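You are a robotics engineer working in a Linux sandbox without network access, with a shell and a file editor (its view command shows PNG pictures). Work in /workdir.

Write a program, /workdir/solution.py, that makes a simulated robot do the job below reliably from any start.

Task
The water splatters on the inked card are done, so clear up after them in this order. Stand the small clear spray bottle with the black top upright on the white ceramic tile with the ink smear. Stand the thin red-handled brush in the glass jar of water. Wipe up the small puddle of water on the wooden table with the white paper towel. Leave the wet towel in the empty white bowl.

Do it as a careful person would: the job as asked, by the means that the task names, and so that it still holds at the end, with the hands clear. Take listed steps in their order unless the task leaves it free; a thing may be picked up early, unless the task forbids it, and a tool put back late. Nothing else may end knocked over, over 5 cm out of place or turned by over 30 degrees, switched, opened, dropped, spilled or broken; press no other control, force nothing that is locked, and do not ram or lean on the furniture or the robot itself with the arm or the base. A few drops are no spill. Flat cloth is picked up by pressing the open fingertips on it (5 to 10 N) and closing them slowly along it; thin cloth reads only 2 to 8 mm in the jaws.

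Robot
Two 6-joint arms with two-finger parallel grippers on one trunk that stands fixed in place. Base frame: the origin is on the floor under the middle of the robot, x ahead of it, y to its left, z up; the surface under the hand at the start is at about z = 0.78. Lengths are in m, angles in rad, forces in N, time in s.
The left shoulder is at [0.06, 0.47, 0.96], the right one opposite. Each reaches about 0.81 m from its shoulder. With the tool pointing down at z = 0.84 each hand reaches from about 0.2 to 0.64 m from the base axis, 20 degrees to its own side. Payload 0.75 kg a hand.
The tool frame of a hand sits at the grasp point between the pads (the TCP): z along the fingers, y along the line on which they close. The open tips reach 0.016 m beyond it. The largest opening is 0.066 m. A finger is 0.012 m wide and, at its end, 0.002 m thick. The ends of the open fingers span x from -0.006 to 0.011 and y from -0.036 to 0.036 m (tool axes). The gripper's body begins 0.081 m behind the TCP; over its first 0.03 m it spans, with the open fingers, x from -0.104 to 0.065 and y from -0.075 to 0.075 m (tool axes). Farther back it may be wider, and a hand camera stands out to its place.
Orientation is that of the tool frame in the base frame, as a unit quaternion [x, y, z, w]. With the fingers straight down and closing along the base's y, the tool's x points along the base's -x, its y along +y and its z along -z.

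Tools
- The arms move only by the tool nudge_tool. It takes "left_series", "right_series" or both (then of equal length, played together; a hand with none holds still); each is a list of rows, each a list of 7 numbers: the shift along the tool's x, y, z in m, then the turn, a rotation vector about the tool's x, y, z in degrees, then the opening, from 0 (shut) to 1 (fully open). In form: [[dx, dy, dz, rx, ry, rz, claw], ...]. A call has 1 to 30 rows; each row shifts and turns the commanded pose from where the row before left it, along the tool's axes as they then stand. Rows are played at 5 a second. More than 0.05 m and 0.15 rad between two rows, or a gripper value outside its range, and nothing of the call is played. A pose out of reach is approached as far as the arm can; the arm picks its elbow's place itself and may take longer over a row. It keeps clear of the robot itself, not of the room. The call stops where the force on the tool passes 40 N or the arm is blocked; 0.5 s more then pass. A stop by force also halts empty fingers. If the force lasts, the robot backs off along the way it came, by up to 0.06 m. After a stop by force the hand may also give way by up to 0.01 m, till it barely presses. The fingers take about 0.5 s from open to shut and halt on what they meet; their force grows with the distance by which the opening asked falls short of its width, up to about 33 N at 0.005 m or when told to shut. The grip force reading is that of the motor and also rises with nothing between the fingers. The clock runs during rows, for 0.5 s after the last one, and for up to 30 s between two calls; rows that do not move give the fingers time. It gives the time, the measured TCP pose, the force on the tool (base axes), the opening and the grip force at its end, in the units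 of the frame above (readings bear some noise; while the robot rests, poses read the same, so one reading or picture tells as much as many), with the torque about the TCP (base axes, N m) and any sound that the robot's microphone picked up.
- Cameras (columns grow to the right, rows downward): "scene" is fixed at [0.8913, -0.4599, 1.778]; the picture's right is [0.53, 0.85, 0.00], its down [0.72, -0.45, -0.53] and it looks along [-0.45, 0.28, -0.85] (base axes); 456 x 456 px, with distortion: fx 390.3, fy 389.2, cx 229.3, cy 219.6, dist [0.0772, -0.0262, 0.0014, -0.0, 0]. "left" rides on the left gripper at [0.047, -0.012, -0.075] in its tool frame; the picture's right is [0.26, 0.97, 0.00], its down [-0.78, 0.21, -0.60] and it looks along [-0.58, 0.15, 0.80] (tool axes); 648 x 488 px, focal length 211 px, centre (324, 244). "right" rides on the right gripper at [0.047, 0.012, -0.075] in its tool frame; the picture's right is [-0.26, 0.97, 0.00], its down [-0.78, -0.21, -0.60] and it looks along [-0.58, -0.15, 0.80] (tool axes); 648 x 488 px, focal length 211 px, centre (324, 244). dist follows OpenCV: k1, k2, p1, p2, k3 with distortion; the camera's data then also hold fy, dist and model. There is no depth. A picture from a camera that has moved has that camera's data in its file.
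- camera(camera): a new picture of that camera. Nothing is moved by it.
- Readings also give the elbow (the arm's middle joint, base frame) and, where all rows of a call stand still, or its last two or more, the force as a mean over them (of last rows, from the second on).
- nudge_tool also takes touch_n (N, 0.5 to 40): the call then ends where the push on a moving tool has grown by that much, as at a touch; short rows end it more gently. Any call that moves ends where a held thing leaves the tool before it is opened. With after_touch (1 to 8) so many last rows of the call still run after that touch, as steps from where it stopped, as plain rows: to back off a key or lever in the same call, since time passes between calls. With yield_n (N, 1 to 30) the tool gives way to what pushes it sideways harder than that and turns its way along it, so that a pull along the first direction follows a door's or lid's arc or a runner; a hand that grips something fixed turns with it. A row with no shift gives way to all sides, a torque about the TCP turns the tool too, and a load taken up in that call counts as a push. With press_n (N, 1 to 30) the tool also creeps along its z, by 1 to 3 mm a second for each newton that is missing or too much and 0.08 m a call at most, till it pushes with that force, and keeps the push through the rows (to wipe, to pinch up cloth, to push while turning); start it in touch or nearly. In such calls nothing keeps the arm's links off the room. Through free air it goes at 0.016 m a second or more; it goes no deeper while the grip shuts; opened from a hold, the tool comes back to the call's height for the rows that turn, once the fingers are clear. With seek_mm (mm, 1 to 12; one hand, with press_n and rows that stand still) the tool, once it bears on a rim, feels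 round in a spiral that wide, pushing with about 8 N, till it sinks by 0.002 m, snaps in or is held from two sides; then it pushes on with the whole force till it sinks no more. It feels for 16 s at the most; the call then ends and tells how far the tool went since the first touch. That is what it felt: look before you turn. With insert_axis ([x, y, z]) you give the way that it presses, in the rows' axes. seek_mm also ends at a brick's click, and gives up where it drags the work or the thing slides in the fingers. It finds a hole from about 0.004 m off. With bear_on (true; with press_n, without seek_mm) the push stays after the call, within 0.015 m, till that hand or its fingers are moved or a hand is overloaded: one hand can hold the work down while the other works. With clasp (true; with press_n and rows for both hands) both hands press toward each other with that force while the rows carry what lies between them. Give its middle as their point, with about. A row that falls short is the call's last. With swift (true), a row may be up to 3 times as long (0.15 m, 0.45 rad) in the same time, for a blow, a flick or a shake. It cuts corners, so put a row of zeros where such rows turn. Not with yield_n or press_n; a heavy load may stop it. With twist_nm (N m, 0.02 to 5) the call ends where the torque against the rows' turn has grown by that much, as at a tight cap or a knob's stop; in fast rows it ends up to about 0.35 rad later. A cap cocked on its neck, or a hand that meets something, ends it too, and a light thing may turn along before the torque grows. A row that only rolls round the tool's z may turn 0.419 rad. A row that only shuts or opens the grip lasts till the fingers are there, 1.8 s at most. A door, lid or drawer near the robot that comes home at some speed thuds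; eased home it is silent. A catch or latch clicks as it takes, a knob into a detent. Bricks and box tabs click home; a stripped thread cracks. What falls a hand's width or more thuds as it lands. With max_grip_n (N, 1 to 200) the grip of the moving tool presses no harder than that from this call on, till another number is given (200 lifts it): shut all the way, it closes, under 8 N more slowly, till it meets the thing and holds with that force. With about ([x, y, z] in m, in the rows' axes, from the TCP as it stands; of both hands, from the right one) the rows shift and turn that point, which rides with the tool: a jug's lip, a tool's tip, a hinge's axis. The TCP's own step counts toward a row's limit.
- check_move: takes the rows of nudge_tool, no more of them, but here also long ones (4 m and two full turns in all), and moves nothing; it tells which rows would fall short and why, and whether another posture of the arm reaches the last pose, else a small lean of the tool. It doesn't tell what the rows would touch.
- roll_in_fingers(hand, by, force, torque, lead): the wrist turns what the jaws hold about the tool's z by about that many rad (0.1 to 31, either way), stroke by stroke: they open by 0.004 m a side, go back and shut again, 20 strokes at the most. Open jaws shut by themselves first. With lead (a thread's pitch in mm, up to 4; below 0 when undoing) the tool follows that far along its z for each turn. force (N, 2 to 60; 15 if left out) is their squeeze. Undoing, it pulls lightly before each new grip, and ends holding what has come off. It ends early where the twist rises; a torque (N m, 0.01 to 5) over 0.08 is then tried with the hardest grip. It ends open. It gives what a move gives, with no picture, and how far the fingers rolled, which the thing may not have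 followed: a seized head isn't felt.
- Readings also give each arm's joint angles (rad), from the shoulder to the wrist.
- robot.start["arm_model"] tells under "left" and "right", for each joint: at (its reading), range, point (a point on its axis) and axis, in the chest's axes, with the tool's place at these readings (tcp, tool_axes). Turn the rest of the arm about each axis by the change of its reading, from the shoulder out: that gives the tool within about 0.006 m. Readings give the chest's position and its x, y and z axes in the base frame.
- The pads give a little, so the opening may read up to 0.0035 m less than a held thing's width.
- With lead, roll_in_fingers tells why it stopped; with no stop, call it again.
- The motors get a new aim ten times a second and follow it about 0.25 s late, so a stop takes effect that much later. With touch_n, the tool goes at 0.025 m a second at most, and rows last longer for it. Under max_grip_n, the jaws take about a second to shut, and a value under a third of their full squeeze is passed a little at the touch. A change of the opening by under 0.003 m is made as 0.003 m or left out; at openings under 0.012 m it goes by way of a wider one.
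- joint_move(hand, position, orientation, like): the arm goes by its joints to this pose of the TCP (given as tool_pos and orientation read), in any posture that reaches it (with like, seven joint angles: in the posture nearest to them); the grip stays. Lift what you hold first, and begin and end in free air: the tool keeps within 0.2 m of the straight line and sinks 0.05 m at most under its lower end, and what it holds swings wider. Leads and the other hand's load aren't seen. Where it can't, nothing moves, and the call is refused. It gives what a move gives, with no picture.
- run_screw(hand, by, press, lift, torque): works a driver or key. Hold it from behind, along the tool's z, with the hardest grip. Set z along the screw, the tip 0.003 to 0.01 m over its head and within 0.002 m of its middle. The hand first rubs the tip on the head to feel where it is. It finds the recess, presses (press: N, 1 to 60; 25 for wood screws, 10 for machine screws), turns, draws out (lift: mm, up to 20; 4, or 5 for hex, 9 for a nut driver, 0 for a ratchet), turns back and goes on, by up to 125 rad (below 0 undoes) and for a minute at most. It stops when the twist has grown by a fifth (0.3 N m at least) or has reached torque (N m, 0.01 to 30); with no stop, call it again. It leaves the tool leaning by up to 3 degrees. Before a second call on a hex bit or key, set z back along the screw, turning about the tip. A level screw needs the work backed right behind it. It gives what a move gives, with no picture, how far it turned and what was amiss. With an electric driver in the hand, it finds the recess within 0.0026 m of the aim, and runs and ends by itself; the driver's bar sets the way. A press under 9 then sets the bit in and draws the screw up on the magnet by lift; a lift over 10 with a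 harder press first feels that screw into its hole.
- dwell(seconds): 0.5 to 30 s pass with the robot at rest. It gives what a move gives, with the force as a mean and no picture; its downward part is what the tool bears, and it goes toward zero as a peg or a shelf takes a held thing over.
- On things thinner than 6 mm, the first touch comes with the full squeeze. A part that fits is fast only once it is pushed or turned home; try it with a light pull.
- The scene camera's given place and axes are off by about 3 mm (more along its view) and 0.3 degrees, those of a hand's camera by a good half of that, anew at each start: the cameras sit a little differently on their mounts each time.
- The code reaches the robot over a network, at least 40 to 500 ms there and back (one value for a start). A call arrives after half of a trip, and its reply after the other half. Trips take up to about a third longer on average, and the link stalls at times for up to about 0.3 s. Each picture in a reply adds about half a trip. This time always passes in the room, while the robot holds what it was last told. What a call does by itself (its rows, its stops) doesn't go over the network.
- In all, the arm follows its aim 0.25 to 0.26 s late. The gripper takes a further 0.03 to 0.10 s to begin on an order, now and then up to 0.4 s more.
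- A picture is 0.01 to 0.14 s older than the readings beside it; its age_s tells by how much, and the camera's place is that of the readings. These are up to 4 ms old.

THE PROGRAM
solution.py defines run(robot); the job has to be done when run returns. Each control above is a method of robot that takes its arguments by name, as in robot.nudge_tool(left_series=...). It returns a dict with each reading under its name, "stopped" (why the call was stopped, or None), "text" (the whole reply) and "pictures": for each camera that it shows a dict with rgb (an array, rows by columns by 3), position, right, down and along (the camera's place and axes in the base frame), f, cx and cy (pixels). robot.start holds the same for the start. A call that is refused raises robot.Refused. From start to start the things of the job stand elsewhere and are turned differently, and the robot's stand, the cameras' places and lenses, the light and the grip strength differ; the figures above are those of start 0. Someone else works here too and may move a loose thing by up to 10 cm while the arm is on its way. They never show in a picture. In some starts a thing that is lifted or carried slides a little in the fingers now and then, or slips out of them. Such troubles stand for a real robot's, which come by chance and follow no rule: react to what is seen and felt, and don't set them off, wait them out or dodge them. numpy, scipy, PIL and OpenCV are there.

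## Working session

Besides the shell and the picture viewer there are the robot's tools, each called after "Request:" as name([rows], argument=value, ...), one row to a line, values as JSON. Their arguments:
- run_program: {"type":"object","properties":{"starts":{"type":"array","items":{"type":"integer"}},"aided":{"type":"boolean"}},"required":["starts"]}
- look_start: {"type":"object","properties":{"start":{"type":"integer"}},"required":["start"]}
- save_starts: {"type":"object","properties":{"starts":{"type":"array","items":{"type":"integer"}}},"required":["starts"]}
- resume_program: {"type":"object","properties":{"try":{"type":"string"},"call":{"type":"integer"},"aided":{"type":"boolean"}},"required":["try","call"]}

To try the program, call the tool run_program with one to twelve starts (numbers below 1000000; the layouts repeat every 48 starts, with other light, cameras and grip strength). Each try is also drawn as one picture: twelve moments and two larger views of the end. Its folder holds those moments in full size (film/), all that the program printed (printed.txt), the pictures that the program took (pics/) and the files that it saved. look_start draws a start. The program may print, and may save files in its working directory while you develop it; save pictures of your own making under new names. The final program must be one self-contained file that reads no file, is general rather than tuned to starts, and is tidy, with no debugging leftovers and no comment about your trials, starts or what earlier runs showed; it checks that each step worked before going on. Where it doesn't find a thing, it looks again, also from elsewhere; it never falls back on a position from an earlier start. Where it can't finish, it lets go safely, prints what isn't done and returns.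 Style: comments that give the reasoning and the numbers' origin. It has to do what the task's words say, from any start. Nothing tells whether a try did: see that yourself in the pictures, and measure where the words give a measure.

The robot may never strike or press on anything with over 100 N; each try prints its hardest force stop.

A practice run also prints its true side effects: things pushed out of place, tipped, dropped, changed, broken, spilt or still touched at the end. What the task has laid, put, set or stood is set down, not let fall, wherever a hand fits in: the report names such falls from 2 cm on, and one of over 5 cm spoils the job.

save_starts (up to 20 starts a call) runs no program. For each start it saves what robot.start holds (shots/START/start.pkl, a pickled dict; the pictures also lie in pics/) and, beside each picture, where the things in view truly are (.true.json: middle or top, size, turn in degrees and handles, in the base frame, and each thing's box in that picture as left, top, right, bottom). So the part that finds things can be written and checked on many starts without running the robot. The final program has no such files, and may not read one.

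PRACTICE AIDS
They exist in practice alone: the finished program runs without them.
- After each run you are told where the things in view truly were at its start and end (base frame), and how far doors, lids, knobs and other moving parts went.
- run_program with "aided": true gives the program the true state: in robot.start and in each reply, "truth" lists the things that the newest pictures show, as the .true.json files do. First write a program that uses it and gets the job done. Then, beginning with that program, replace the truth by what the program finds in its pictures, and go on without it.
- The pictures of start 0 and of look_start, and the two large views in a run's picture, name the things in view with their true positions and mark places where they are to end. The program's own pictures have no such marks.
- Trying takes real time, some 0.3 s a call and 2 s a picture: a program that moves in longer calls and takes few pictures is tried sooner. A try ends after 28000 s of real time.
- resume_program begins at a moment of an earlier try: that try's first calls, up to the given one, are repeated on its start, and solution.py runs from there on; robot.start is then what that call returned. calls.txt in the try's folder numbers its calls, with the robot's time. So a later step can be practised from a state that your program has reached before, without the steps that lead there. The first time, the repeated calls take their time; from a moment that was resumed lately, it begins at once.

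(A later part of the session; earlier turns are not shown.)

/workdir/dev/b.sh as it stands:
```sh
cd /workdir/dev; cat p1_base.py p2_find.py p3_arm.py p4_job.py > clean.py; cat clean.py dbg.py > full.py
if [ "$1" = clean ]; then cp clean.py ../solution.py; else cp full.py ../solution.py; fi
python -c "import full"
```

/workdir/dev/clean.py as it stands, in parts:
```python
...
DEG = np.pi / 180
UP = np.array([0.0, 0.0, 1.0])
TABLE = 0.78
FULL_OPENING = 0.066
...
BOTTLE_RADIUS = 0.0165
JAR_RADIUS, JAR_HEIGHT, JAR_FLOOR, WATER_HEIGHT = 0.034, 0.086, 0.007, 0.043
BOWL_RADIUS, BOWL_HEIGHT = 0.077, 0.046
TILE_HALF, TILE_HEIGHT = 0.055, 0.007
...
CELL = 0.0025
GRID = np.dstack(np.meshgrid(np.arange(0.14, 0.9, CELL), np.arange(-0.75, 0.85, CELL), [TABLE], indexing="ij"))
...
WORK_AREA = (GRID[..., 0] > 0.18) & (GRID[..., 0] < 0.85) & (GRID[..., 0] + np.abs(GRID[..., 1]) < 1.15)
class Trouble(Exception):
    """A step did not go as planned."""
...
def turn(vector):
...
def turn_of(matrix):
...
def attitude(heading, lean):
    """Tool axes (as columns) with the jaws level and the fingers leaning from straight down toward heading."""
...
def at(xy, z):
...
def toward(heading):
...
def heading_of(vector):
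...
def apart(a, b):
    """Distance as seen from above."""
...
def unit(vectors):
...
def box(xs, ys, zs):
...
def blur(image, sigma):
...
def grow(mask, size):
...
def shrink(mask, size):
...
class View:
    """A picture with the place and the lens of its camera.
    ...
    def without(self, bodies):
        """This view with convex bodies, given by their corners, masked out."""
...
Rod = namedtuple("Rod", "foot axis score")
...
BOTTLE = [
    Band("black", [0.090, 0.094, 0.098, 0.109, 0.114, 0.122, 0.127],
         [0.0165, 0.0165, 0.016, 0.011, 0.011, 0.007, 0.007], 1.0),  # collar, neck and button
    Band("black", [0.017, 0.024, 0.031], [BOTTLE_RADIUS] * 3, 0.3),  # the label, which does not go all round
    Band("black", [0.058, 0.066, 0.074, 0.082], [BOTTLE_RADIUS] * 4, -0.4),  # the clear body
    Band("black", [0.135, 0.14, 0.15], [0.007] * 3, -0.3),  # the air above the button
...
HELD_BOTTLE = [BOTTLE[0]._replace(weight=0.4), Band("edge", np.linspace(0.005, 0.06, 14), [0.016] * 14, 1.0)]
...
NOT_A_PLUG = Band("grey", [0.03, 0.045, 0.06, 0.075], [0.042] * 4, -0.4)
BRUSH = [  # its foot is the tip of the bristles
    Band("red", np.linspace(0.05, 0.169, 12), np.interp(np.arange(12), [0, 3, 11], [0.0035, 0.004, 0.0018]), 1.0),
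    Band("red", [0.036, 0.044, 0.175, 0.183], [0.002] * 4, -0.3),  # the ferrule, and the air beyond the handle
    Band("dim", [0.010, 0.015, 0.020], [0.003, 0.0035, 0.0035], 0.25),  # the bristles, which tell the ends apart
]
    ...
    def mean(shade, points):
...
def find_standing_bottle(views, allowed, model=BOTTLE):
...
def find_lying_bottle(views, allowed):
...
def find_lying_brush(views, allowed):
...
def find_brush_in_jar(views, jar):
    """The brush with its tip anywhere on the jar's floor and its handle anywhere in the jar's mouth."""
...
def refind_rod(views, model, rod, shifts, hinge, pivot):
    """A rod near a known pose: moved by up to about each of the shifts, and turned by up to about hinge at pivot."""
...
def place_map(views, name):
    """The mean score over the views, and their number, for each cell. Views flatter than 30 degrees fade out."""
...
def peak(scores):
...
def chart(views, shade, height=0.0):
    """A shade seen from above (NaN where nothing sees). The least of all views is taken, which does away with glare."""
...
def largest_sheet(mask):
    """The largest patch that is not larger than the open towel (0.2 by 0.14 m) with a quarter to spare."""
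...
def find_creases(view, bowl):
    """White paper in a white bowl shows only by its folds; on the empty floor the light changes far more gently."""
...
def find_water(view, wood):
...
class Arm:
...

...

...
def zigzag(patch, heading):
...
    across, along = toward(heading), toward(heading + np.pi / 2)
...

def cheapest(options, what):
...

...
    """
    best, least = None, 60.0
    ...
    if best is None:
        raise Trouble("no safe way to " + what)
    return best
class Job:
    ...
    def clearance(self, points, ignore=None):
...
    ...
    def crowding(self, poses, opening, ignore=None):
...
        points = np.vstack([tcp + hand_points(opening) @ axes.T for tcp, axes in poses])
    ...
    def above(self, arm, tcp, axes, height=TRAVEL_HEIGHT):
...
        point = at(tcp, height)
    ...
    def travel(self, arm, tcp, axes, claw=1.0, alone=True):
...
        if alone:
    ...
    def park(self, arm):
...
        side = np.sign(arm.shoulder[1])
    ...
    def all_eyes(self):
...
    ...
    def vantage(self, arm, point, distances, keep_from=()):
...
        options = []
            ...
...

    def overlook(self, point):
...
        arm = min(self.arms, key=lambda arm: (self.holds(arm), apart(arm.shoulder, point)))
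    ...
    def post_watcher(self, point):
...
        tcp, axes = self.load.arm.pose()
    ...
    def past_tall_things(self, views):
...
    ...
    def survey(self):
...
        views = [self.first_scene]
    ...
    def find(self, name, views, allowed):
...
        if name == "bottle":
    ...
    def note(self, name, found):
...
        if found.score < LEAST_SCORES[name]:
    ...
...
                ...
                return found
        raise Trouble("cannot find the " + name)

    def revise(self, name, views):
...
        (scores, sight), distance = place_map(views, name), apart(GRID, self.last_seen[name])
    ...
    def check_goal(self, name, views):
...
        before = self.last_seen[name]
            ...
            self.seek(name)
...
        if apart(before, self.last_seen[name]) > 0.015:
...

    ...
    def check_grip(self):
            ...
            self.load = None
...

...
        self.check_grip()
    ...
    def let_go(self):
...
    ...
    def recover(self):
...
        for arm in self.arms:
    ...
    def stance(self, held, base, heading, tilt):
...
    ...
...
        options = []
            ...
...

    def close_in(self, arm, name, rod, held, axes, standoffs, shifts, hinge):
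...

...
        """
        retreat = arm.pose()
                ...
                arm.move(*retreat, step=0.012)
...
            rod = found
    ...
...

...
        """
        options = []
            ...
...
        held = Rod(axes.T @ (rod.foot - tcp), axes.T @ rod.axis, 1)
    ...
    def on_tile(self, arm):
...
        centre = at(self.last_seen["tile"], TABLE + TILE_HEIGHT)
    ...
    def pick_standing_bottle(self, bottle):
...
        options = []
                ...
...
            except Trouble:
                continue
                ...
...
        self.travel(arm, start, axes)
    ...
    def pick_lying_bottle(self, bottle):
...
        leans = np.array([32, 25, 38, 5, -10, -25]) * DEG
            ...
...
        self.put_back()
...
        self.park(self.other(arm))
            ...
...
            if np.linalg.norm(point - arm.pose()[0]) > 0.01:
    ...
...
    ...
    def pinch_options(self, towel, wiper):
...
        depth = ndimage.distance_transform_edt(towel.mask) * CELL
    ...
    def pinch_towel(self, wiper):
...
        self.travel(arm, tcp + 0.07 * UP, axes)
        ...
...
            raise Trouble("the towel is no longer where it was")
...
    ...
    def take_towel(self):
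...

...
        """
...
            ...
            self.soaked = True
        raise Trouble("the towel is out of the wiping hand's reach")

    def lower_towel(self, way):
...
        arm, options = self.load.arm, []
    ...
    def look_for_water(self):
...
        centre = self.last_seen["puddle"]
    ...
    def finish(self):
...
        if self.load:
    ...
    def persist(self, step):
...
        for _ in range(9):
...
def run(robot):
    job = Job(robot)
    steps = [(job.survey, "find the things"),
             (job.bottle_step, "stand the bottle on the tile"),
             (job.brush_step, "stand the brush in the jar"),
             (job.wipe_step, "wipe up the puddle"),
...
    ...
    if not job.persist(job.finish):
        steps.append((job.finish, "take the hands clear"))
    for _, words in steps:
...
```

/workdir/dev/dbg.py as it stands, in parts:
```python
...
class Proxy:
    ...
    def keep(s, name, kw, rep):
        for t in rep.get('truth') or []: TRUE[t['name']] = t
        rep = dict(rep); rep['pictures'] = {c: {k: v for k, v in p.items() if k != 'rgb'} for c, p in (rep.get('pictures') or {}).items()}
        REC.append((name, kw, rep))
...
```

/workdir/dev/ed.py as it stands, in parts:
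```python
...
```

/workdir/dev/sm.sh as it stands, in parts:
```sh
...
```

```bash
cd /workdir/dev && cat > p4_job.py <<'E'
# ---------------------------------------------------------------------------------------------------------------------
# The job

Post = namedtuple("Post", "centre radius top")  # an upright cylinder to keep clear of
Load = namedtuple("Load", "arm name rod origin")  # what is held, its pose in tool axes, and the pose of the grasp
Option = namedtuple("Option", "cost arm poses detail", defaults=[None])  # one way of doing something

MODELS = {"bottle": BOTTLE, "brush": BRUSH}
# About half of a perfect fit counts as found; of the towel, 10 cm2 have to show.
LEAST_SCORES = {"bottle": 0.5, "brush": 0.5, "jar": 0.48, "bowl": 0.55, "tile": 0.5, "puddle": 0.35, "towel": 0.001}
# From these scores on a thing is in full view, so that its middle can be trusted to a few millimetres.
CLEAR_SCORES = {"jar": 0.55, "bowl": 0.65, "tile": 0.78}
# What the jaws read with the thing between them: its width less the pads' give. Empty jaws read 0.
HELD_WIDTHS = {"bottle": (0.024, 0.036), "brush": (0.001, 0.012), "towel": (0.0005, 0.04)}
# The fingertips pass 5 cm over the tallest thing, the brush in the jar, and the hanging towel clears the table.
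TRAVEL_HEIGHT = 1.02


def outline(post):
    ring = toward(np.arange(12) * np.pi / 6) * post.radius
    return np.vstack([at(post.centre, z) + ring for z in (TABLE, post.top)])


def zigzag(patch, heading):
    """Turning points of strokes over a patch of cells, square to heading. Lanes of 2 cm overlap under the wad."""
    across, along = toward(heading), toward(heading + np.pi / 2)
    offsets, points = patch @ across, []
    lanes = np.linspace(offsets.max() - 0.01, offsets.min() + 0.01, int(np.ptp(offsets) / 0.02) + 1)
    for index, lane in enumerate(lanes):
        strip = patch[np.abs(offsets - lane) < 0.01] @ along
        if len(strip):
            ends = (strip.max(), strip.min()) if index % 2 else (strip.min(), strip.max())
            points += [at(lane * across + end * along, TABLE) for end in ends]
    return points


def cheapest(options, what):
    """The option that costs least, with the arm's mean strain over its poses added.

    Costs are squares of a drawback over the size at which it begins to matter. A total of 60, almost eight times
    that size, is no longer safe.
    """
    best, least = None, 60.0
    for option in sorted(options, key=lambda option: option.cost):
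        cost = option.cost
        for pose in option.poses:
            if cost < least:
                cost += option.arm.strain(*pose) / len(option.poses)
        if cost < least:
            best, least = option, cost
    if best is None:
        raise Trouble("no safe way to " + what)
    return best


class Job:
    def __init__(self, robot):
        self.robot = robot
        self.arms = [Arm(robot, "left"), Arm(robot, "right")]
        self.first_scene = View(robot.start["pictures"]["scene"])
        self.first_views = {arm: arm.look(robot.start) for arm in self.arms}
        self.last_seen = {}  # each thing's place on the table
        self.posts = {}  # the tall things of the job
        self.clutter = []  # other obstacles
        self.bottle_home = None  # where the bottle stood: a free spot once it has been taken
        self.wood = self.look_alikes = self.water = None  # maps: bare table, white things that are no towel, wet cells
        self.load = None
        self.crumpled = self.soaked = self.wiped = False

    def other(self, arm):
        return self.arms[arm is self.arms[0]]

    def nearest_arm(self, name):
        return min(self.arms, key=lambda arm: apart(arm.shoulder, self.last_seen[name]))

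    def holds(self, arm):
        return self.load is not None and self.load.arm is arm

    # Getting about

    def clearance(self, points, ignore=None):
        """The least gap between points and an obstacle. Heights and the stand are surer than places: 8 mm credit."""
        gaps = [np.maximum(points[:, 0] - 0.18, points[:, 2] - 0.835) + 0.008]  # front and top of the robot's stand
        bases = [Post(arm.shoulder, 0.08, 1.0) for arm in self.arms]
        for post in [post for name, post in self.posts.items() if name != ignore] + self.clutter + bases:
            gaps.append(np.maximum(apart(points, post.centre) - post.radius, points[:, 2] - post.top + 0.008))
        return np.min(gaps)

    def crowding(self, poses, opening, ignore=None):
        """A cost for a hand that has less than 28 mm of room, in steps of the 5 mm by which the arm may stray."""
        points = np.vstack([tcp + hand_points(opening) @ axes.T for tcp, axes in poses])
        gap = min(self.clearance(points, ignore), points[:, 2].min() - TABLE + 0.012)
        return (max(0.028 - gap, 0) / 0.005) ** 2

    def above(self, arm, tcp, axes, height=TRAVEL_HEIGHT):
        """The point at that height over tcp, drawn in as far as it takes to keep the elbow well bent."""
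        point = at(tcp, height)
        while arm.span(point, axes) > 0.56:
            point = point - 0.005 * toward(arm.bearing(wrist(point, axes)))
        return point

    def travel(self, arm, tcp, axes, claw=1.0, alone=True):
        """Go to a pose over the top of everything; if alone, the other arm makes way first."""
        if alone:
            self.park(self.other(arm))
        claw = None if self.holds(arm) else claw
        here, here_axes = arm.pose()
        if here[2] < TRAVEL_HEIGHT - 0.03:
            arm.move(self.above(arm, here, here_axes))
        if tcp[2] < TRAVEL_HEIGHT - 0.03:
            arm.move(self.above(arm, tcp, axes), axes, 0.035, claw)
        arm.move(tcp, axes, 0.03, claw)

    def park(self, arm):
        """Take an arm out of the other's way: back over the stand or, with a load, to its own side of the table."""
        side = np.sign(arm.shoulder[1])
        x, y, heading = (0.33, 0.48, 0) if self.holds(arm) else (0.17, 0.27, -0.7)
        rest = np.array([x, y * side, TRAVEL_HEIGHT + 0.02])
        if np.linalg.norm(arm.pose()[0] - rest) > 0.04:
            self.travel(arm, rest, attitude(heading * side, 0), alone=False)

    # Looking

    def scene(self):
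        view = View(self.robot.camera(camera="scene")["pictures"]["scene"], self.first_scene.wood)
        return view.without([body for arm in self.arms for body in arm.bodies()])

    def all_eyes(self):
        """Views of the loaded hand, the free hand and the scene camera."""
        arms = self.load.arm, self.other(self.load.arm)
        return [arm.look().without(self.other(arm).bodies()) for arm in arms] + [self.scene()]

    def vantage(self, arm, point, distances, keep_from=()):
        """A pose whose fingers, and so its camera, aim at point; from the first of the distances if that is easy."""
        options = []
        for distance, swing in itertools.product(distances, np.arange(-100, 101, 25) * DEG):
            heading = arm.bearing(point) + swing
            tcp = at(point, TRAVEL_HEIGHT) - distance * toward(heading)
            axes = attitude(heading, np.arctan2(distance, TRAVEL_HEIGHT - TABLE - 0.02) + 2 * DEG)
            cost = swing ** 2 + 10 * abs(distance - distances[0]) + self.crowding([(tcp, axes)], FULL_OPENING)
            for body in keep_from:  # two hands stand out by 0.11 m each
                cost += (max(0.25 - min(apart(body, tcp), apart(body, wrist(tcp, axes))), 0) / 0.015) ** 2
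            options.append(Option(cost, arm, [(tcp, axes)]))
        return cheapest(options, "look there").poses[0]

    def overlook(self, point):
        """Views of a point from a free hand over it and from the scene camera. They also refine that arm's model."""
        arm = min(self.arms, key=lambda arm: (self.holds(arm), apart(arm.shoulder, point)))
        self.travel(arm, *self.vantage(arm, point, [0.06, 0.02, -0.03, 0.11, 0.17, 0.24, 0.32]))
        view, scene = arm.look().without(self.other(arm).bodies()), self.scene()
        arm.calibrate([view], scene)
        return [view, scene]

    def post_watcher(self, point):
        """Let the free hand watch a point from the side, as the load hides it from the hand that holds it."""
        tcp, axes = self.load.arm.pose()
        arm = self.other(self.load.arm)
        self.travel(arm, *self.vantage(arm, point, [0.25, 0.3, 0.35, 0.4, 0.45], [tcp, wrist(tcp, axes)]), alone=False)

    def past_tall_things(self, views):
        """The views with the tall things masked out, which would else be taken for something flat behind them."""
        bodies = [outline(Post(post.centre, post.radius + 0.006, post.top + 0.004)) for post in self.posts.values()]
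        return [view.without(bodies) for view in views]

    def survey(self):
        """Learn the arms' faults and where everything is."""
        views = [self.first_scene]
        for arm in self.arms:
            side = np.sign(arm.shoulder[1])
            own = [self.first_views[arm]]
            # These poses cover the arm's half of the table and differ in every joint, which tells the faults apart.
            for x, y, z, heading, lean in [(0.36, 0.42, 1.02, -70, 0), (0.5, 0.25, 1.0, -110, 20),
                                           (0.47, 0.1, 1.0, -20, 25), (0.33, 0.05, 1.0, 20, 20)]:
                self.travel(arm, np.array([x, y * side, z]), attitude(heading * side * DEG, lean * DEG))
                own.append(arm.look())
            arm.calibrate(own, self.first_scene)
            views += own
        if not self.note("bottle", find_standing_bottle(views, WORK_AREA, BOTTLE + [NOT_A_PLUG])):
            self.seek("bottle")
        self.bottle_home = self.last_seen["bottle"]
        # The purple heat tool, 55 mm high, is the one other thing near the job that is tall enough to be in the way.
        purple = chart(views, "purple", 0.03) > 0.3
        self.clutter = [Post(point, 0.02, TABLE + 0.055) for point in GRID[::8, ::8][purple[::8, ::8]]]
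        for name in ("jar", "bowl", "tile", "brush", "puddle", "towel"):
            if not self.note(name, self.find(name, views, WORK_AREA)):
                self.seek(name)

        views = self.past_tall_things(views)
        from_puddle, from_towel = (apart(GRID, self.last_seen[name]) for name in ("puddle", "towel"))
        # The puddle reaches 35 mm from its middle, the towel's corners 125 mm, and the table begins at x = 0.21.
        covered = (np.fmax(chart(views, "pale"), chart(views, "wet")) > 0.3) & (from_puddle > 0.06)
        self.wood = ~grow(shrink(blur(covered, 1) > 0.5, 7), 11) & (GRID[..., 0] >= 0.225)
        self.look_alikes = grow(shrink(chart(views, "grey") > 0.5, 5), 13) & (from_towel > 0.14)
        self.water = from_puddle < 0.035
        return True

    def find(self, name, views, allowed):
        """The best candidate for a thing within the allowed cells."""
        if name == "bottle":
            rods = [find_standing_bottle(views, allowed), find_lying_bottle(views, allowed)]
            if "tile" in self.last_seen:
                # Cameras disagree by some millimetres about tall things. On the plain tile the nearest one will do.
                rod = find_standing_bottle(views[:1], allowed & (apart(GRID, self.last_seen["tile"]) < 0.04))
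                rods.append(rod._replace(score=rod.score - 0.2))
        elif name == "brush":
            rods = [find_lying_brush(views, allowed), find_brush_in_jar(views, self.last_seen["jar"])]
        elif name == "towel":
            return self.find_towel(views, allowed & (apart(GRID, self.last_seen["tile"]) > TILE_HALF + 0.015))
        else:
            return peak(allowed * place_map(self.past_tall_things(views) if name == "puddle" else views, name)[0])
        # To a single camera a standing rod looks like one lying behind it, so standing wins a near tie.
        return max(rods, key=lambda rod: rod.score + 0.12 * rod.axis[2])

    def find_towel(self, views, allowed):
        flat_views = self.past_tall_things(views)
        if not self.crumpled:
            return largest_sheet((chart(flat_views, "white", 0.005) > 0.5) & allowed)
        # Crumpled it is smaller and greyer. It is in the bowl only if no part worth pinching (15 cm2) lies outside.
        outside = largest_sheet((chart(flat_views, "grey", 0.012) > 0.7) & allowed & ~self.look_alikes)
        return outside if outside.score > 0.0015 else find_creases(views[0], self.last_seen["bowl"])

    def note(self, name, found):
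        """Remember where a thing is and the room that it takes; False if the candidate is not good enough."""
        if found.score < LEAST_SCORES[name]:
            return False
        if name == "bottle":
            centre = at(found.foot + 0.065 * found.axis, TABLE)  # it is 0.13 m tall
            upright = found.axis[2] > 0.5
            self.posts[name] = Post(centre, BOTTLE_RADIUS if upright else 0.065, TABLE + (0.14 if upright else 0.04))
        elif name == "brush":
            centre = at(found.foot + 0.086 * found.axis, TABLE)  # it is 0.172 m long
            if found.axis[2] > 0.5:
                self.posts[name] = Post(found.foot + 0.135 * found.axis, 0.03, TABLE + 0.165)  # the part over the rim
        else:
            centre = found.centre
            if name == "jar":
                self.posts[name] = Post(centre, JAR_RADIUS, TABLE + JAR_HEIGHT)
            elif name == "bowl":
                self.posts[name] = Post(centre, BOWL_RADIUS, TABLE + BOWL_HEIGHT)
        self.last_seen[name] = centre
        return True

    def seek(self, name, goal=None):
        """Look for a thing where it was last, then ever farther off; keep an eye on its goal meanwhile."""
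        near = self.last_seen.get(name, GRID[WORK_AREA].mean(0))
        elsewhere = np.array(box((0.32, 0.55), (-0.36, -0.18, 0, 0.18, 0.36), [TABLE]))
        for point in [near] + sorted(elsewhere, key=lambda point: apart(point, near)):
            views = self.overlook(point)
            if goal:
                self.revise(goal, views)
            # A thing may have been moved by 0.1 m, and reaches up to as far again from its middle.
            found = self.find(name, views, WORK_AREA & (apart(GRID, point) < 0.2))
            if self.note(name, found):
                return found
        raise Trouble("cannot find the " + name)

    def revise(self, name, views):
        """Follow a tile, jar or bowl that may have been moved by 0.1 m; False if it is gone and not found again."""
        (scores, sight), distance = place_map(views, name), apart(GRID, self.last_seen[name])
        here, nearby = (peak(scores * (distance < reach)) for reach in (0.01, 0.13))
        # Hand and load hide parts of it and so lower its score; only a clearly better or an empty place means "gone".
        gone = sight[distance < 0.01].mean() > 0.6 and here.score < max(0.7 * nearby.score, 0.25)
        # The jar's like circles can stand in for each other, so without that its place is only refined.
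        clear = nearby.score > CLEAR_SCORES[name] and (name != "jar" or here.score == nearby.score)
        return self.note(name, nearby) if gone or clear else True

    def check_goal(self, name, views):
        """Make sure that the load's goal is still where the way down was planned for."""
        before = self.last_seen[name]
        if not self.revise(name, views):
            self.put_back()
            self.seek(name)
            raise Trouble(f"the {name} had to be looked for")
        if apart(before, self.last_seen[name]) > 0.015:
            raise Trouble(f"the {name} has been moved")

    # Holding

    def lift(self, arm, name, rod, height):
        self.load = Load(arm, name, rod, arm.pose())
        self.check_grip()
        tcp, axes = arm.pose()
        arm.move(self.above(arm, tcp, axes, tcp[2] + height), axes, 0.01)
        self.check_grip()

    def check_grip(self):
        arm, name = self.load.arm, self.load.name
        self.last_seen[name] = at(arm.pose()[0], TABLE)
        if not HELD_WIDTHS[name][0] < arm.opening < HELD_WIDTHS[name][1]:
            self.load = None
            raise Trouble(f"the {name} is not in the jaws")

    def check_seat(self, views, model, unsure_angle):
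        """See whether the held rod has slid along itself or swivelled between the pads, and allow for it."""
        self.check_grip()
        held, (tcp, axes) = self.load.rod, self.load.arm.pose()
        # The shifts across the rod only take up the cameras' errors.
        shifts = np.array([held.axis * 0.022, [0, 0.004, 0], np.cross(held.axis, [0, 0.005, 0])])
        expected = Rod(tcp + axes @ held.foot, axes @ held.axis, 1)
        found = refind_rod(views, model, expected, shifts @ axes.T, axes[:, 1] * 24 * DEG, tcp)
        if found.score > 0.55:
            # The grasp is known better than these pictures tell, so only what exceeds their error is believed.
            angle = np.arcsin(np.cross(held.axis, found.axis @ axes)[1])
            slide = (found.foot - tcp) @ found.axis - held.foot @ held.axis
            rotation = turn([0, angle - np.clip(angle, -unsure_angle, unsure_angle), 0])
            foot = held.foot + (slide - np.clip(slide, -0.006, 0.006)) * held.axis
            self.load = self.load._replace(rod=Rod(rotation @ foot, rotation @ held.axis, found.score))

    def let_go(self):
        """Open slowly, by 2 to 3 cm, and draw back along the fingers."""
        arm, name = self.load.arm, self.load.name
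        self.check_grip()
        tcp, axes = arm.pose()
        self.load = None
        arm.jaws(min(arm.opening / FULL_OPENING + (0.33 if name == "brush" else 0.5), 1), 5)
        arm.move(tcp - 0.08 * axes[:, 2], axes, 0.01)

    def put_back(self):
        arm, (tcp, axes) = self.load.arm, self.load.origin
        self.travel(arm, tcp + UP * 0.03, axes)
        arm.move(tcp + UP * 0.005, axes, 0.005)
        arm.touch_down(2)
        self.let_go()

    def recover(self):
        """After trouble: find out what is still held, and take the hands out from among the things."""
        for arm in self.arms:
            arm.jaws(arm.claw, 2)  # jaws that lost their load get the time to shut
            if self.holds(arm):
                with contextlib.suppress(Trouble):
                    self.check_grip()
            tcp, axes = arm.pose()
            if tcp[2] > TRAVEL_HEIGHT - 0.03:
                continue
            if self.holds(arm):
                arm.move(self.above(arm, tcp, axes, max(tcp[2], self.load.origin[0][2] + 0.04)), axes, 0.01)
            else:
                if arm.claw == 0 and arm.opening > 0.0005:  # an unfinished grasp
                    arm.jaws(min(arm.opening / FULL_OPENING + 0.2, 1), 2)
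                arm.move(tcp - 0.05 * axes[:, 2], axes, 0.01)

    # Grasping and standing rods

    def stance(self, held, base, heading, tilt):
        """The hand's pose that stands the held rod at base, tilted toward heading about a point 4 cm up."""
        axes = attitude(heading, np.arctan2(-held.axis[0], -held.axis[2]) - tilt)
        foot = base - 0.04 * np.tan(tilt) * toward(heading)
        return foot - axes @ held.foot, axes

    def best_stance(self, arm, held, base, tilts, rise, opening, ignore):
        """The easiest stance, with its poses: down, raised by rise, and drawn back. The first tilt is liked best."""
        options = []
        for swing, tilt in itertools.product(np.arange(-120, 121, 12) * DEG, tilts):
            heading = arm.bearing(base) + swing
            tcp, axes = self.stance(held, base, heading, tilt)
            poses = [(tcp, axes), (tcp + rise * axes @ held.axis, axes), (tcp - 0.06 * axes[:, 2], axes)]
            cost = 0.5 * swing ** 2 + ((tilt - tilts[0]) / (10 * DEG)) ** 2 + self.crowding(poses, opening, ignore)
            options.append(Option(cost, arm, poses, (heading, tilt)))
        return cheapest(options, "stand it there")

    def close_in(self, arm, name, rod, held, axes, standoffs, shifts, hinge):
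        """Near a grasp by stages, finding the rod anew at each; returns the grasp's pose.

        The camera rides on the hand, so this also cancels what is left of the arm's faults.
        """
        retreat = arm.pose()
        offset = heading_of(axes[:, 1]) - heading_of(rod.axis)
        for index, standoff in enumerate(standoffs):
            if index:
                arm.settle(rod.foot - axes @ held.foot + standoff, axes, 0.008)
            pivot = rod.foot + 0.1 * rod.axis  # in the part that shows best
            found = refind_rod([arm.look()], MODELS[name], rod, shifts, hinge, pivot)
            # Once the fingers are near, following the rod far sideways would push it.
            aside = (found.foot + 0.1 * found.axis - pivot) @ axes[:, 1]
            if found.score < 0.6 or (index and abs(aside) > 0.012):
                arm.move(*retreat, step=0.012)
                raise Trouble(f"the {name} is no longer where it was")
            rod = found
            if hinge.any():
                axes = turn(UP * (offset + heading_of(rod.axis) - heading_of(axes[:, 1]))) @ axes
        return rod.foot - axes @ held.foot, axes

    def reach_for_lying(self, name, rod, goal, grips, leans, opening, height):
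        """Bring open fingers astride a lying rod; returns the arm, the rod in tool axes and the grasp's pose.

        grips are distances from the foot and leans are toward the foot, the first of each being liked best: the more
        the fingers point to the foot, the more they point down when the rod stands. The tips end at height.
        """
        options = []
        sideways = np.array([0, 8, -8, 16, -16, 24, -24]) * DEG  # to dodge a neighbour
        for arm, grip, lean, tilt in itertools.product(self.arms, grips, leans, sideways):
            axes = turn(rod.axis * tilt) @ attitude(heading_of(rod.axis), -lean)
            tcp = at(rod.foot + (grip - TIP_BACK[0]) * rod.axis, TABLE + height) - axes @ TIP_BACK
            tcp -= axes[:, 2] * np.tan(abs(tilt)) * (opening / 2 + 0.004)  # the lower finger lands first
            poses = [(tcp - back * axes[:, 2] + rise * UP, axes)
                     for back, rise in ((0, 0), (0.04, 0), (0.08, 0), (0.08, 0.05))]
            cost = (((grip - grips[0]) / 0.015) ** 2 + ((lean - leans[0]) / (10 * DEG)) ** 2 + (tilt / (8 * DEG)) ** 2
                    + 20 * (arm is not self.nearest_arm(goal)) + self.crowding(poses, opening, name))
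            options.append(Option(cost, arm, poses[::2]))
        _, arm, [(tcp, axes), (start, _)], _ = cheapest(options, "grasp the " + name)
        held = Rod(axes.T @ (rod.foot - tcp), axes.T @ rod.axis, 1)
        self.travel(arm, start, axes, opening / FULL_OPENING)
        tcp, axes = self.close_in(arm, name, rod, held, axes, [start - tcp, UP * 0.03, UP * 0.006],
                                  np.eye(2, 3) * 0.02, UP * 6 * DEG)
        return arm, held, tcp, axes

    # The bottle

    def on_tile(self, arm):
        """The tile's middle, or up to 1 cm short of it at the end of the arm's reach."""
        centre = at(self.last_seen["tile"], TABLE + TILE_HEIGHT)
        return centre - toward(arm.bearing(centre)) * np.clip(apart(centre, arm.shoulder) - 0.74, 0, 0.01)

    def tile_stance(self, arm, held):
        return self.best_stance(arm, held, self.on_tile(arm), [0], 0.03, FULL_OPENING, "bottle")

    def pick_standing_bottle(self, bottle):
        """Take it from the side, with the fingers aslant, so that the hand keeps off both the button and the table."""
        options = []
        for arm, lean in itertools.product(self.arms, np.arange(30, 76, 7.5) * DEG):
            upright = attitude(0, lean).T @ UP
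            held = Rod(-0.072 * upright + [0.002, 0, 0.002], upright, 1)  # under the collar, over the centre of mass
            try:
                poses = self.tile_stance(arm, held).poses  # the same lean has to serve at the tile
            except Trouble:
                continue
            later = arm.strain(*poses[0]) + self.crowding(poses, FULL_OPENING, "bottle")
            for swing in np.arange(-120, 121, 12) * DEG:
                axes = attitude(arm.bearing(bottle.foot) + swing, lean)
                poses = [(bottle.foot - axes @ held.foot - back * axes[:, 2], axes) for back in (0, 0.05, 0.1)]
                cost = (later + 0.5 * swing ** 2 + ((lean - 45 * DEG) / (15 * DEG)) ** 2
                        + self.crowding(poses, FULL_OPENING, "bottle"))
                options.append(Option(cost, arm, poses[::2], held))
        _, arm, [_, (start, axes)], held = cheapest(options, "grasp the bottle")
        self.travel(arm, start, axes)
        tcp, axes = self.close_in(arm, "bottle", bottle, held, axes, [-back * axes[:, 2] for back in (0.1, 0.04, 0)],
                                  np.diag([0.02, 0.02, 0.003]), np.zeros(3))
        if np.linalg.norm(tcp - arm.pose()[0]) > 0.003:
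            arm.settle(tcp, axes, 0.004)
        arm.jaws(0.0, 4, max_grip_n=25)  # ample for 60 ml of water, and it spares the thin wall
        self.lift(arm, "bottle", held, 0.04)

    def pick_lying_bottle(self, bottle):
        """Take up a fallen bottle. If that grip cannot stand it on the tile, lay it down turned for a better one."""
        leans = np.array([32, 25, 38, 5, -10, -25]) * DEG
        arm, held, tcp, axes = self.reach_for_lying("bottle", bottle, "tile", [0.068], leans, FULL_OPENING, 0.007)
        arm.move(tcp, axes, 0.005)
        arm.jaws(0.0, 4, max_grip_n=25)
        self.lift(arm, "bottle", held, 0.12)  # room for its foot to swing down
        placer = self.nearest_arm("tile")
        if arm is placer and held.axis[2] < -0.2:
            return
        spot, options = at(self.bottle_home, tcp[2]), []
        for swing in np.array([90, -90, 110, -110, 130, -130, 150, -150]) * DEG:  # its top toward the placer
            poses = [(spot, turn(UP * (placer.bearing(spot) + swing - heading_of(axes @ held.axis))) @ axes)]
            options.append(Option(self.crowding(poses, FULL_OPENING, "bottle") + 3 * np.cos(swing), arm, poses))
        self.load = self.load._replace(origin=cheapest(options, "turn the bottle round").poses[0])
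        self.put_back()

    def carry_bottle(self, arm, tcp, axes):
        """Carry it low and upright, round what is in the way rather than over it."""
        self.park(self.other(arm))
        here, here_axes = arm.pose()
        swing = turn_of(axes @ here_axes.T)
        body = self.load.rod.foot + np.outer([0, 0.04, 0.08], self.load.rod.axis)
        options = []
        for aside, rise in [(0, 0), (0.05, 0), (-0.05, 0), (0.1, 0), (-0.1, 0), (0, 0.05), (0, 0.1)]:
            first, last = here + aside * unit(np.cross(UP, tcp - here)) + rise * UP, tcp + rise * UP
            poses = [((here + first) / 2, here_axes)]
            poses += [(first + part * (last - first), turn(swing * part) @ here_axes) for part in np.linspace(0, 1, 11)]
            gap = self.clearance(np.vstack([p + body @ a.T for p, a in poses]), "bottle") - BOTTLE_RADIUS
            cost = (20 * abs(aside) + 50 * rise + self.crowding(poses, 2 * BOTTLE_RADIUS, "bottle")
                    + (max(0.025 - gap, 0) / 0.005) ** 2)
            options.append(Option(cost, arm, [(first, here_axes), (last, axes), (tcp, axes)]))
        for point, point_axes in cheapest(options, "carry the bottle").poses:
            if np.linalg.norm(point - arm.pose()[0]) > 0.01:
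                arm.move(point, point_axes, 0.018)

    def bottle_step(self):
        if not self.load:
            bottle = self.seek("bottle", goal="tile")
            if bottle.axis[2] < 0.5:
                self.pick_lying_bottle(bottle)
                return False
            if apart(bottle.foot, self.last_seen["tile"]) < TILE_HALF - BOTTLE_RADIUS - CELL:  # all its foot is on it
                return True
            self.pick_standing_bottle(bottle)
        _, arm, [_, over, _], (heading, _) = self.tile_stance(self.load.arm, self.load.rod)
        self.carry_bottle(arm, *over)
        self.post_watcher(self.last_seen["tile"])
        for rise in (0.018, 0.004):  # the last millimetres are left to touch
            views = self.all_eyes()
            self.check_goal("tile", views)
            self.check_seat(views[:1], HELD_BOTTLE, 5 * DEG)
            tcp, axes = self.stance(self.load.rod, self.on_tile(arm), heading, 0)
            arm.move(tcp + UP * rise, axes, 0.004)
        arm.touch_down(2)
        self.let_go()
        return False

    # The brush

    def pick_brush(self, brush):
        """Take it so far up the handle that the fingers stay over the jar's rim, with the fingertips on the table."""
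        grips, leans = [0.112, 0.124, 0.136], np.array([25, 18, 10, 3, -5, 32]) * DEG
        arm, held, tcp, axes = self.reach_for_lying("brush", brush, "jar", grips, leans, 0.025, 0)
        arm.jaws(0.21, 2)  # 3 mm beside the 8 mm handle, so that the tips have little way to scrape
        arm.touch_down(3)
        arm.jaws(0.0, 1, press=3, max_grip_n=200)
        # The jaws centre it along y; in x and z it lies off by as much as the hand missed its pose.
        held = held._replace(foot=held.foot + (tcp - arm.pose()[0]) @ axes * [1, 0, 1])
        self.lift(arm, "brush", held, 0.06)

    def brush_step(self):
        if not self.load:
            brush = self.seek("brush", goal="jar")
            if brush.axis[2] > 0.5:
                return True
            self.pick_brush(brush)
        level = TABLE + JAR_FLOOR + 0.003
        # It goes in tilted away from the hand, so that it comes to lean on the rim and not on the fingers.
        _, arm, [_, over, _], (heading, tilt) = self.best_stance(
            self.load.arm, self.load.rod, at(self.last_seen["jar"], level), np.array([15, 8, 22, 0]) * DEG,
            0.115, 0.025, "jar")
        self.travel(arm, *over)
        self.post_watcher(self.last_seen["jar"])
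        for rise in (0.095, 0.04, 0.0):  # the tip just over the mouth, halfway in, and at the floor
            views = self.all_eyes()
            self.check_goal("jar", views[1:])
            self.check_seat(views, BRUSH, 2 * DEG)
            tcp, axes = self.stance(self.load.rod, at(self.last_seen["jar"], level), heading, tilt)
            arm.move(tcp + rise * axes @ self.load.rod.axis, axes, 0.008)
        self.let_go()
        return False

    # The towel

    def pinch_options(self, towel, wiper):
        """Pinches near the towel's middle, closing along its length, so that it hangs as short as it can."""
        depth = ndimage.distance_transform_edt(towel.mask) * CELL
        inner = GRID[depth > min(0.02, 0.6 * depth.max())]
        spread, directions = np.linalg.eigh(np.cov(GRID[towel.mask][:, :2].T))
        for arm, nearer in itertools.product(self.arms, (0, 0.015, 0.03, 0.06)):
            point = inner[np.argmin(apart(inner, towel.centre - nearer * toward(arm.bearing(towel.centre))))]
            # Either hand may bring it to the puddle, but from there on it belongs in the wiper.
            place_cost = (25 if self.soaked else 2) * (arm is not wiper) + (apart(point, towel.centre) / 0.015) ** 2
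            for swing, lean in itertools.product(np.arange(-90, 91, 15) * DEG, np.array([0, 12, 22, 32, 42]) * DEG):
                axes = attitude(arm.bearing(point) + swing, lean)
                tcp = point - axes @ TIP_FRONT + UP * 0.002
                askew = (1 - (axes[:2, 1] @ directions[:, 1]) ** 2) * (1 - spread[0] / spread[1])
                cost = (place_cost + (lean / (22 * DEG)) ** 2 + 0.3 * swing ** 2 + 4 * askew
                        + self.crowding([(tcp, axes), (tcp + 0.06 * UP, axes)], FULL_OPENING))
                yield Option(cost, arm, [(tcp, axes)], point)

    def pinch_towel(self, wiper):
        towel = self.seek("towel")
        _, arm, [(tcp, axes)], point = cheapest(self.pinch_options(towel, wiper), "pinch the towel")
        self.travel(arm, tcp + 0.07 * UP, axes)
        arm.move(tcp + 0.012 * UP, axes, 0.008)
        paper = chart([arm.look()], "grey", 0.004)[shrink(towel.mask, 7) & (apart(GRID, point) < 0.08)]
        if np.sum(paper < 0.5) > 0.3 * np.isfinite(paper).sum():  # more is missing than folds and shadows explain
            raise Trouble("the towel is no longer where it was")
        arm.touch_down(6)  # cloth takes 5 to 10 N and slow jaws
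        self.crumpled = True
        arm.jaws(0.0, 10, press=6, max_grip_n=200)
        self.lift(arm, "towel", None, 0.18)  # straight up till its corners hang free, so that it sweeps nothing along

    def take_towel(self):
        """Get the towel into the hand that reaches the bowl, by way of the puddle.

        Laid on the puddle it begins to soak it up, and both hands reach it there. The second pinch, across the first,
        gathers it into a wad that wipes well and fits the bowl.
        """
        wiper = self.nearest_arm("bowl")
        for _ in range(3):
            if not self.load:
                self.pinch_towel(wiper)
            if self.holds(wiper) and self.soaked:
                return
            self.lower_towel([self.last_seen["puddle"]])
            self.let_go()
            self.soaked = True
        raise Trouble("the towel is out of the wiping hand's reach")

    def lower_towel(self, way):
        """Bring the fingertips to 1 cm over the first point, in an attitude that serves for all points of the way."""
        arm, options = self.load.arm, []
        pinched_lean = np.arccos(-self.load.origin[1][2, 2])  # at this lean the paper lies under the tips
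        for lean, swing in itertools.product(np.array([0, 12, 24, 34]) * DEG, np.array([0, 30, -30, 60, -60]) * DEG):
            axes = attitude(arm.bearing(way[0]) + swing, lean)
            poses = [(point - axes @ TIP_FRONT + UP * 0.002, axes) for point in way]
            by_reach = sorted(poses, key=lambda pose: arm.span(*pose))
            cost = ((lean - pinched_lean) / (20 * DEG)) ** 2 + swing ** 2 + self.crowding(poses, 0.005)
            options.append(Option(cost, arm, [poses[0], by_reach[0], by_reach[-1]]))
        tcp, axes = cheapest(options, "wipe").poses[0]
        self.travel(arm, self.above(arm, tcp, axes), axes)
        arm.move(tcp + UP * 0.01, axes, 0.012)

    def look_for_water(self):
        """Update the map of the water. What is hidden stays as it was; wiping may have spread it by a wad's width."""
        centre = self.last_seen["puddle"]
        wet, judged = find_water(self.past_tall_things(self.overlook(centre))[0], self.wood)
        self.water = np.where(judged, wet, self.water) & (apart(GRID, centre) < (0.13 if self.wiped else 0.07))

    def wipe_step(self):
        self.look_for_water()
        if self.wiped and self.water.sum() * CELL ** 2 < 1e-4:  # 1 cm2 is a drop, or a speck in the grain
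            return True
        self.take_towel()
        arm, centre = self.load.arm, self.last_seen["puddle"]
        # Wipe 15 mm beyond the water, but keep 25 mm from flat things and the wad's radius from tall ones.
        room = ~grow(~self.wood, 21)
        for post in self.posts.values():
            room &= apart(GRID, post.centre) > post.radius + 0.055
        patch = GRID[(grow(self.water, 13) & room) | (apart(GRID, centre) < 0.015)]
        way = [centre]
        for heading in (arm.bearing(centre), arm.bearing(centre) + np.pi / 2):  # crosswise, as the wad trails
            strokes = zigzag(patch, heading)
            way += min(strokes, strokes[::-1], key=lambda points: apart(points[0], way[-1]))
        way.append(centre)
        self.lower_towel(way)
        arm.touch_down(3)
        tcp, axes = arm.pose()
        rows = []
        for begin, end in zip(way, way[1:]):
            count = int(apart(begin, end) / 0.008) + 1  # 4 cm a second gives the paper time to drink
            rows += [np.r_[axes.T @ (end - begin) / count, 0, 0, 0, 0]] * count
        self.wiped = True
        arm.play(rows, press_n=3, insert_axis=(-axes[2]).tolist())
        arm.move(self.above(arm, tcp, axes), axes, 0.015)
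        self.check_grip()
        return False

    def bowl_step(self):
        if not self.load:
            towel = self.seek("towel", goal="bowl")
            if apart(towel.centre, self.last_seen["bowl"]) < 0.055:  # over the bowl's floor
                return True
            self.take_towel()
        arm, bowl = self.load.arm, self.last_seen["bowl"]
        axes = attitude(arm.bearing(bowl), 0)
        self.travel(arm, at(bowl, TABLE + 0.19), axes)  # its corners hang just over the rim
        self.post_watcher(bowl)
        for height in (0.1, 0.036):  # at last the tips are 15 mm over the floor, and the wad lies on it
            self.check_goal("bowl", self.all_eyes())
            # The wad hangs from the tips' front edge.
            arm.move(at(self.last_seen["bowl"], TABLE + height) - 0.008 * axes[:, 0], axes, 0.012)
        self.let_go()
        return False

    # Seeing it through

    def finish(self):
        """Set down what is still held and take both hands clear."""
        if self.load:
            self.put_back()
        for arm in self.arms:
            self.park(arm)
        return True

    def persist(self, step):
        """Repeat a step until it sees its result. Doing and checking take two turns; the rest is for mishaps."""
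        for _ in range(9):
            try:
                if step():
                    return True
            except (Trouble, self.robot.Refused) as trouble:
                print("Trouble:", trouble)
                with contextlib.suppress(Trouble, self.robot.Refused):
                    self.recover()
        return False


def run(robot):
    job = Job(robot)
    steps = [(job.survey, "find the things"),
             (job.bottle_step, "stand the bottle on the tile"),
             (job.brush_step, "stand the brush in the jar"),
             (job.wipe_step, "wipe up the puddle"),
             (job.bowl_step, "leave the towel in the bowl"),
             (job.bottle_step, "see that the bottle still stands on the tile"),
             (job.brush_step, "see that the brush still stands in the jar")]
    while steps and job.persist(steps[0][0]):  # the order is part of the job, so no step is skipped
        steps.pop(0)
    if not job.persist(job.finish):
        steps.append((job.finish, "take the hands clear"))
    for _, words in steps:
        print("Not done:", words)
E
python - <<'E'
from ed import F
with F('dbg.py') as f:
    f.r("masks={k: np.packbits(getattr(s, k)) for k in ('not_wood', 'look_alikes', 'water') if hasattr(s, k)}","masks={} if s.wood is None else dict(not_wood=np.packbits(~s.wood), look_alikes=np.packbits(s.look_alikes), water=np.packbits(s.water))")
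    f.r("EYES = []","wrap(Job, 'look_for_water', lambda r, s: print('   water', s.water.sum() * CELL ** 2 * 1e4))\nEYES = []")
    f.r("n = 'bottle' if model is BOTTLE else 'brush'","n = 'brush' if model is BRUSH else 'bottle'")
E
sed -i 's/TROUBLE|FAILED|water|overhang|Error|NOT DONE/Trouble|INJECT|water|Error|Not done/' sm.sh
sh b.sh; awk 'length>120{print FILENAME": "FNR": "length}' clean.py; wc clean.py; python -m pyflakes clean.py 2>&1 | head
```

```text
 1478 10290 79713 clean.py
python3.13: No module named pyflakes
```

```bash
cd /workdir/dev && wc -l p?_*.py && cat > r1.py <<'E'
from rp import *
import rp
class R2(Replay):
    def __getattr__(s,name):
        f=Replay.__getattr__(s,name)
        def call(**kw):
            r=f(**kw); old=s.R[s.i][1]
            for k in kw:
                if 'series' in k:
                    a,b=np.array(kw[k]),np.array(old.get(k,[[0]*7]))
                    if a.shape!=b.shape or np.abs(a-b)[:,:3].max()>3e-4: print('DIFF',s.i,k,a.shape,b.shape,np.abs(a.sum(0)-b.sum(0)).round(3),file=sys.stderr)
            return r
        return call
R2.__name__='Replay'; rp.Replay=R2
buf=io.StringIO()
with contextlib.redirect_stdout(buf): replay(rundir(int(sys.argv[1]),sys.argv[2]),quiet=False)
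print(buf.getvalue()[-900:])
E
time python r1.py 16 33 2>&1 | cut -c1-170 | tail -20
```

```text
  256 p1_base.py
  283 p2_find.py
  251 p3_arm.py
  688 p4_job.py
 1478 total
DIFF 64 right_series (7, 7) (6, 7) [0. 0. 0. 0. 0. 0. 0.]
0 329s l move [0.398 0.289 0.896] err [1 0 3] 0.3 lean 0 q[ 0.5  0.2  1.9 -0.1  1.1  0. ] F[ 1  0 -9] o0.0350
#151 332s r move [ 0.17 -0.27  1.04] err [ 1  2 -2] 0.8 lean 1 q[ 1.1 -0.4  2.1  0.   1.5  0.4] F[ 5 10  4] o0.0658
#152 334s l move [0.399 0.289 1.02 ] err [ 0  0 -1]  lean 0 q[ 0.5  0.1  1.6 -0.1  1.5  0. ] F[ 0 -1 -8] o0.0350
#153 336s l move [0.345 0.317 1.02 ] err [ 0 -1  1] 0.2 lean 17 q[ 0.5 -0.3  2.  -0.1  1.1  0.1] F[10 -4  4] o0.0661
   faults l [-1.3 -0.2  0.2  5.9 -1.3 -1.2 -0.6  0.1  0.5] [ 4.  4.  1.  1.  0. -0.]
   #155 note bowl True 0.934 [0.388 0.292 0.78 ]  TRUE [0.387, 0.297, 0.803] yaw -146.0 tilt 0 z [0.78, 0.826]
   #155 note towel True 0.010 [0.385 0.292 0.78 ]  TRUE [0.383, 0.301, 0.797] yaw None tilt None z 0.816
#156 339s l move [0.17 0.27 1.04] err [0 1 0] 0.4 lean 0 q[ 1.1 -0.4  2.1 -0.1  1.5  0.4] F[-3  7 -7] o0.0661
cpu 70 calls 157
diverged at 157

real	1m16.766s
user	1m7.486s
sys	0m3.109s
```

```bash
cd /workdir/dev && cat > inj2.py <<'E'

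# ---------------- wrong beliefs (practice only): as if the goals had been moved
ONCE = set()
def _shift(job, name, d):
    if name in ONCE: return
    ONCE.add(name); d = np.array(d + [0.0]); job.last_seen[name] = job.last_seen[name] + d; print('INJECT', name)
    if name in job.posts: job.posts[name] = job.posts[name]._replace(centre=job.last_seen[name])
_lift0 = Job.lift
def _lift(s, arm, name, *a):
    _lift0(s, arm, name, *a)
    if name == 'bottle' and a[1] < 0.1 and s.last_seen['jar'][1] > -0.32 and not -0.16 < s.last_seen['jar'][1] < -0.135: COUNT['bottle'] = 9; _shift(s, 'tile', [-0.075, 0.03])
    if name == 'brush': _shift(s, 'jar', [-0.05, -0.06])
    if name == 'towel' and s.soaked: _shift(s, 'bowl', [0.05, 0.07])
Job.lift = _lift
_seek0 = Job.seek
def _seek(s, name, goal=None):
    r = _seek0(s, name, goal)
    if name == 'towel' and name not in ONCE:
        ONCE.add(name); print('INJECT towel'); r = Sheet(r.centre + [-0.06, 0.06, 0], r.score, np.roll(r.mask, (-24, 24), (0, 1)))
    return r
Job.seek = _seek
E
sed '/^Job.brush_step = /d; s/towel=2/towel=0/' inj.py > inj1.py; cat full.py inj1.py inj2.py > ../solution.py
```

```text
(no output)
```

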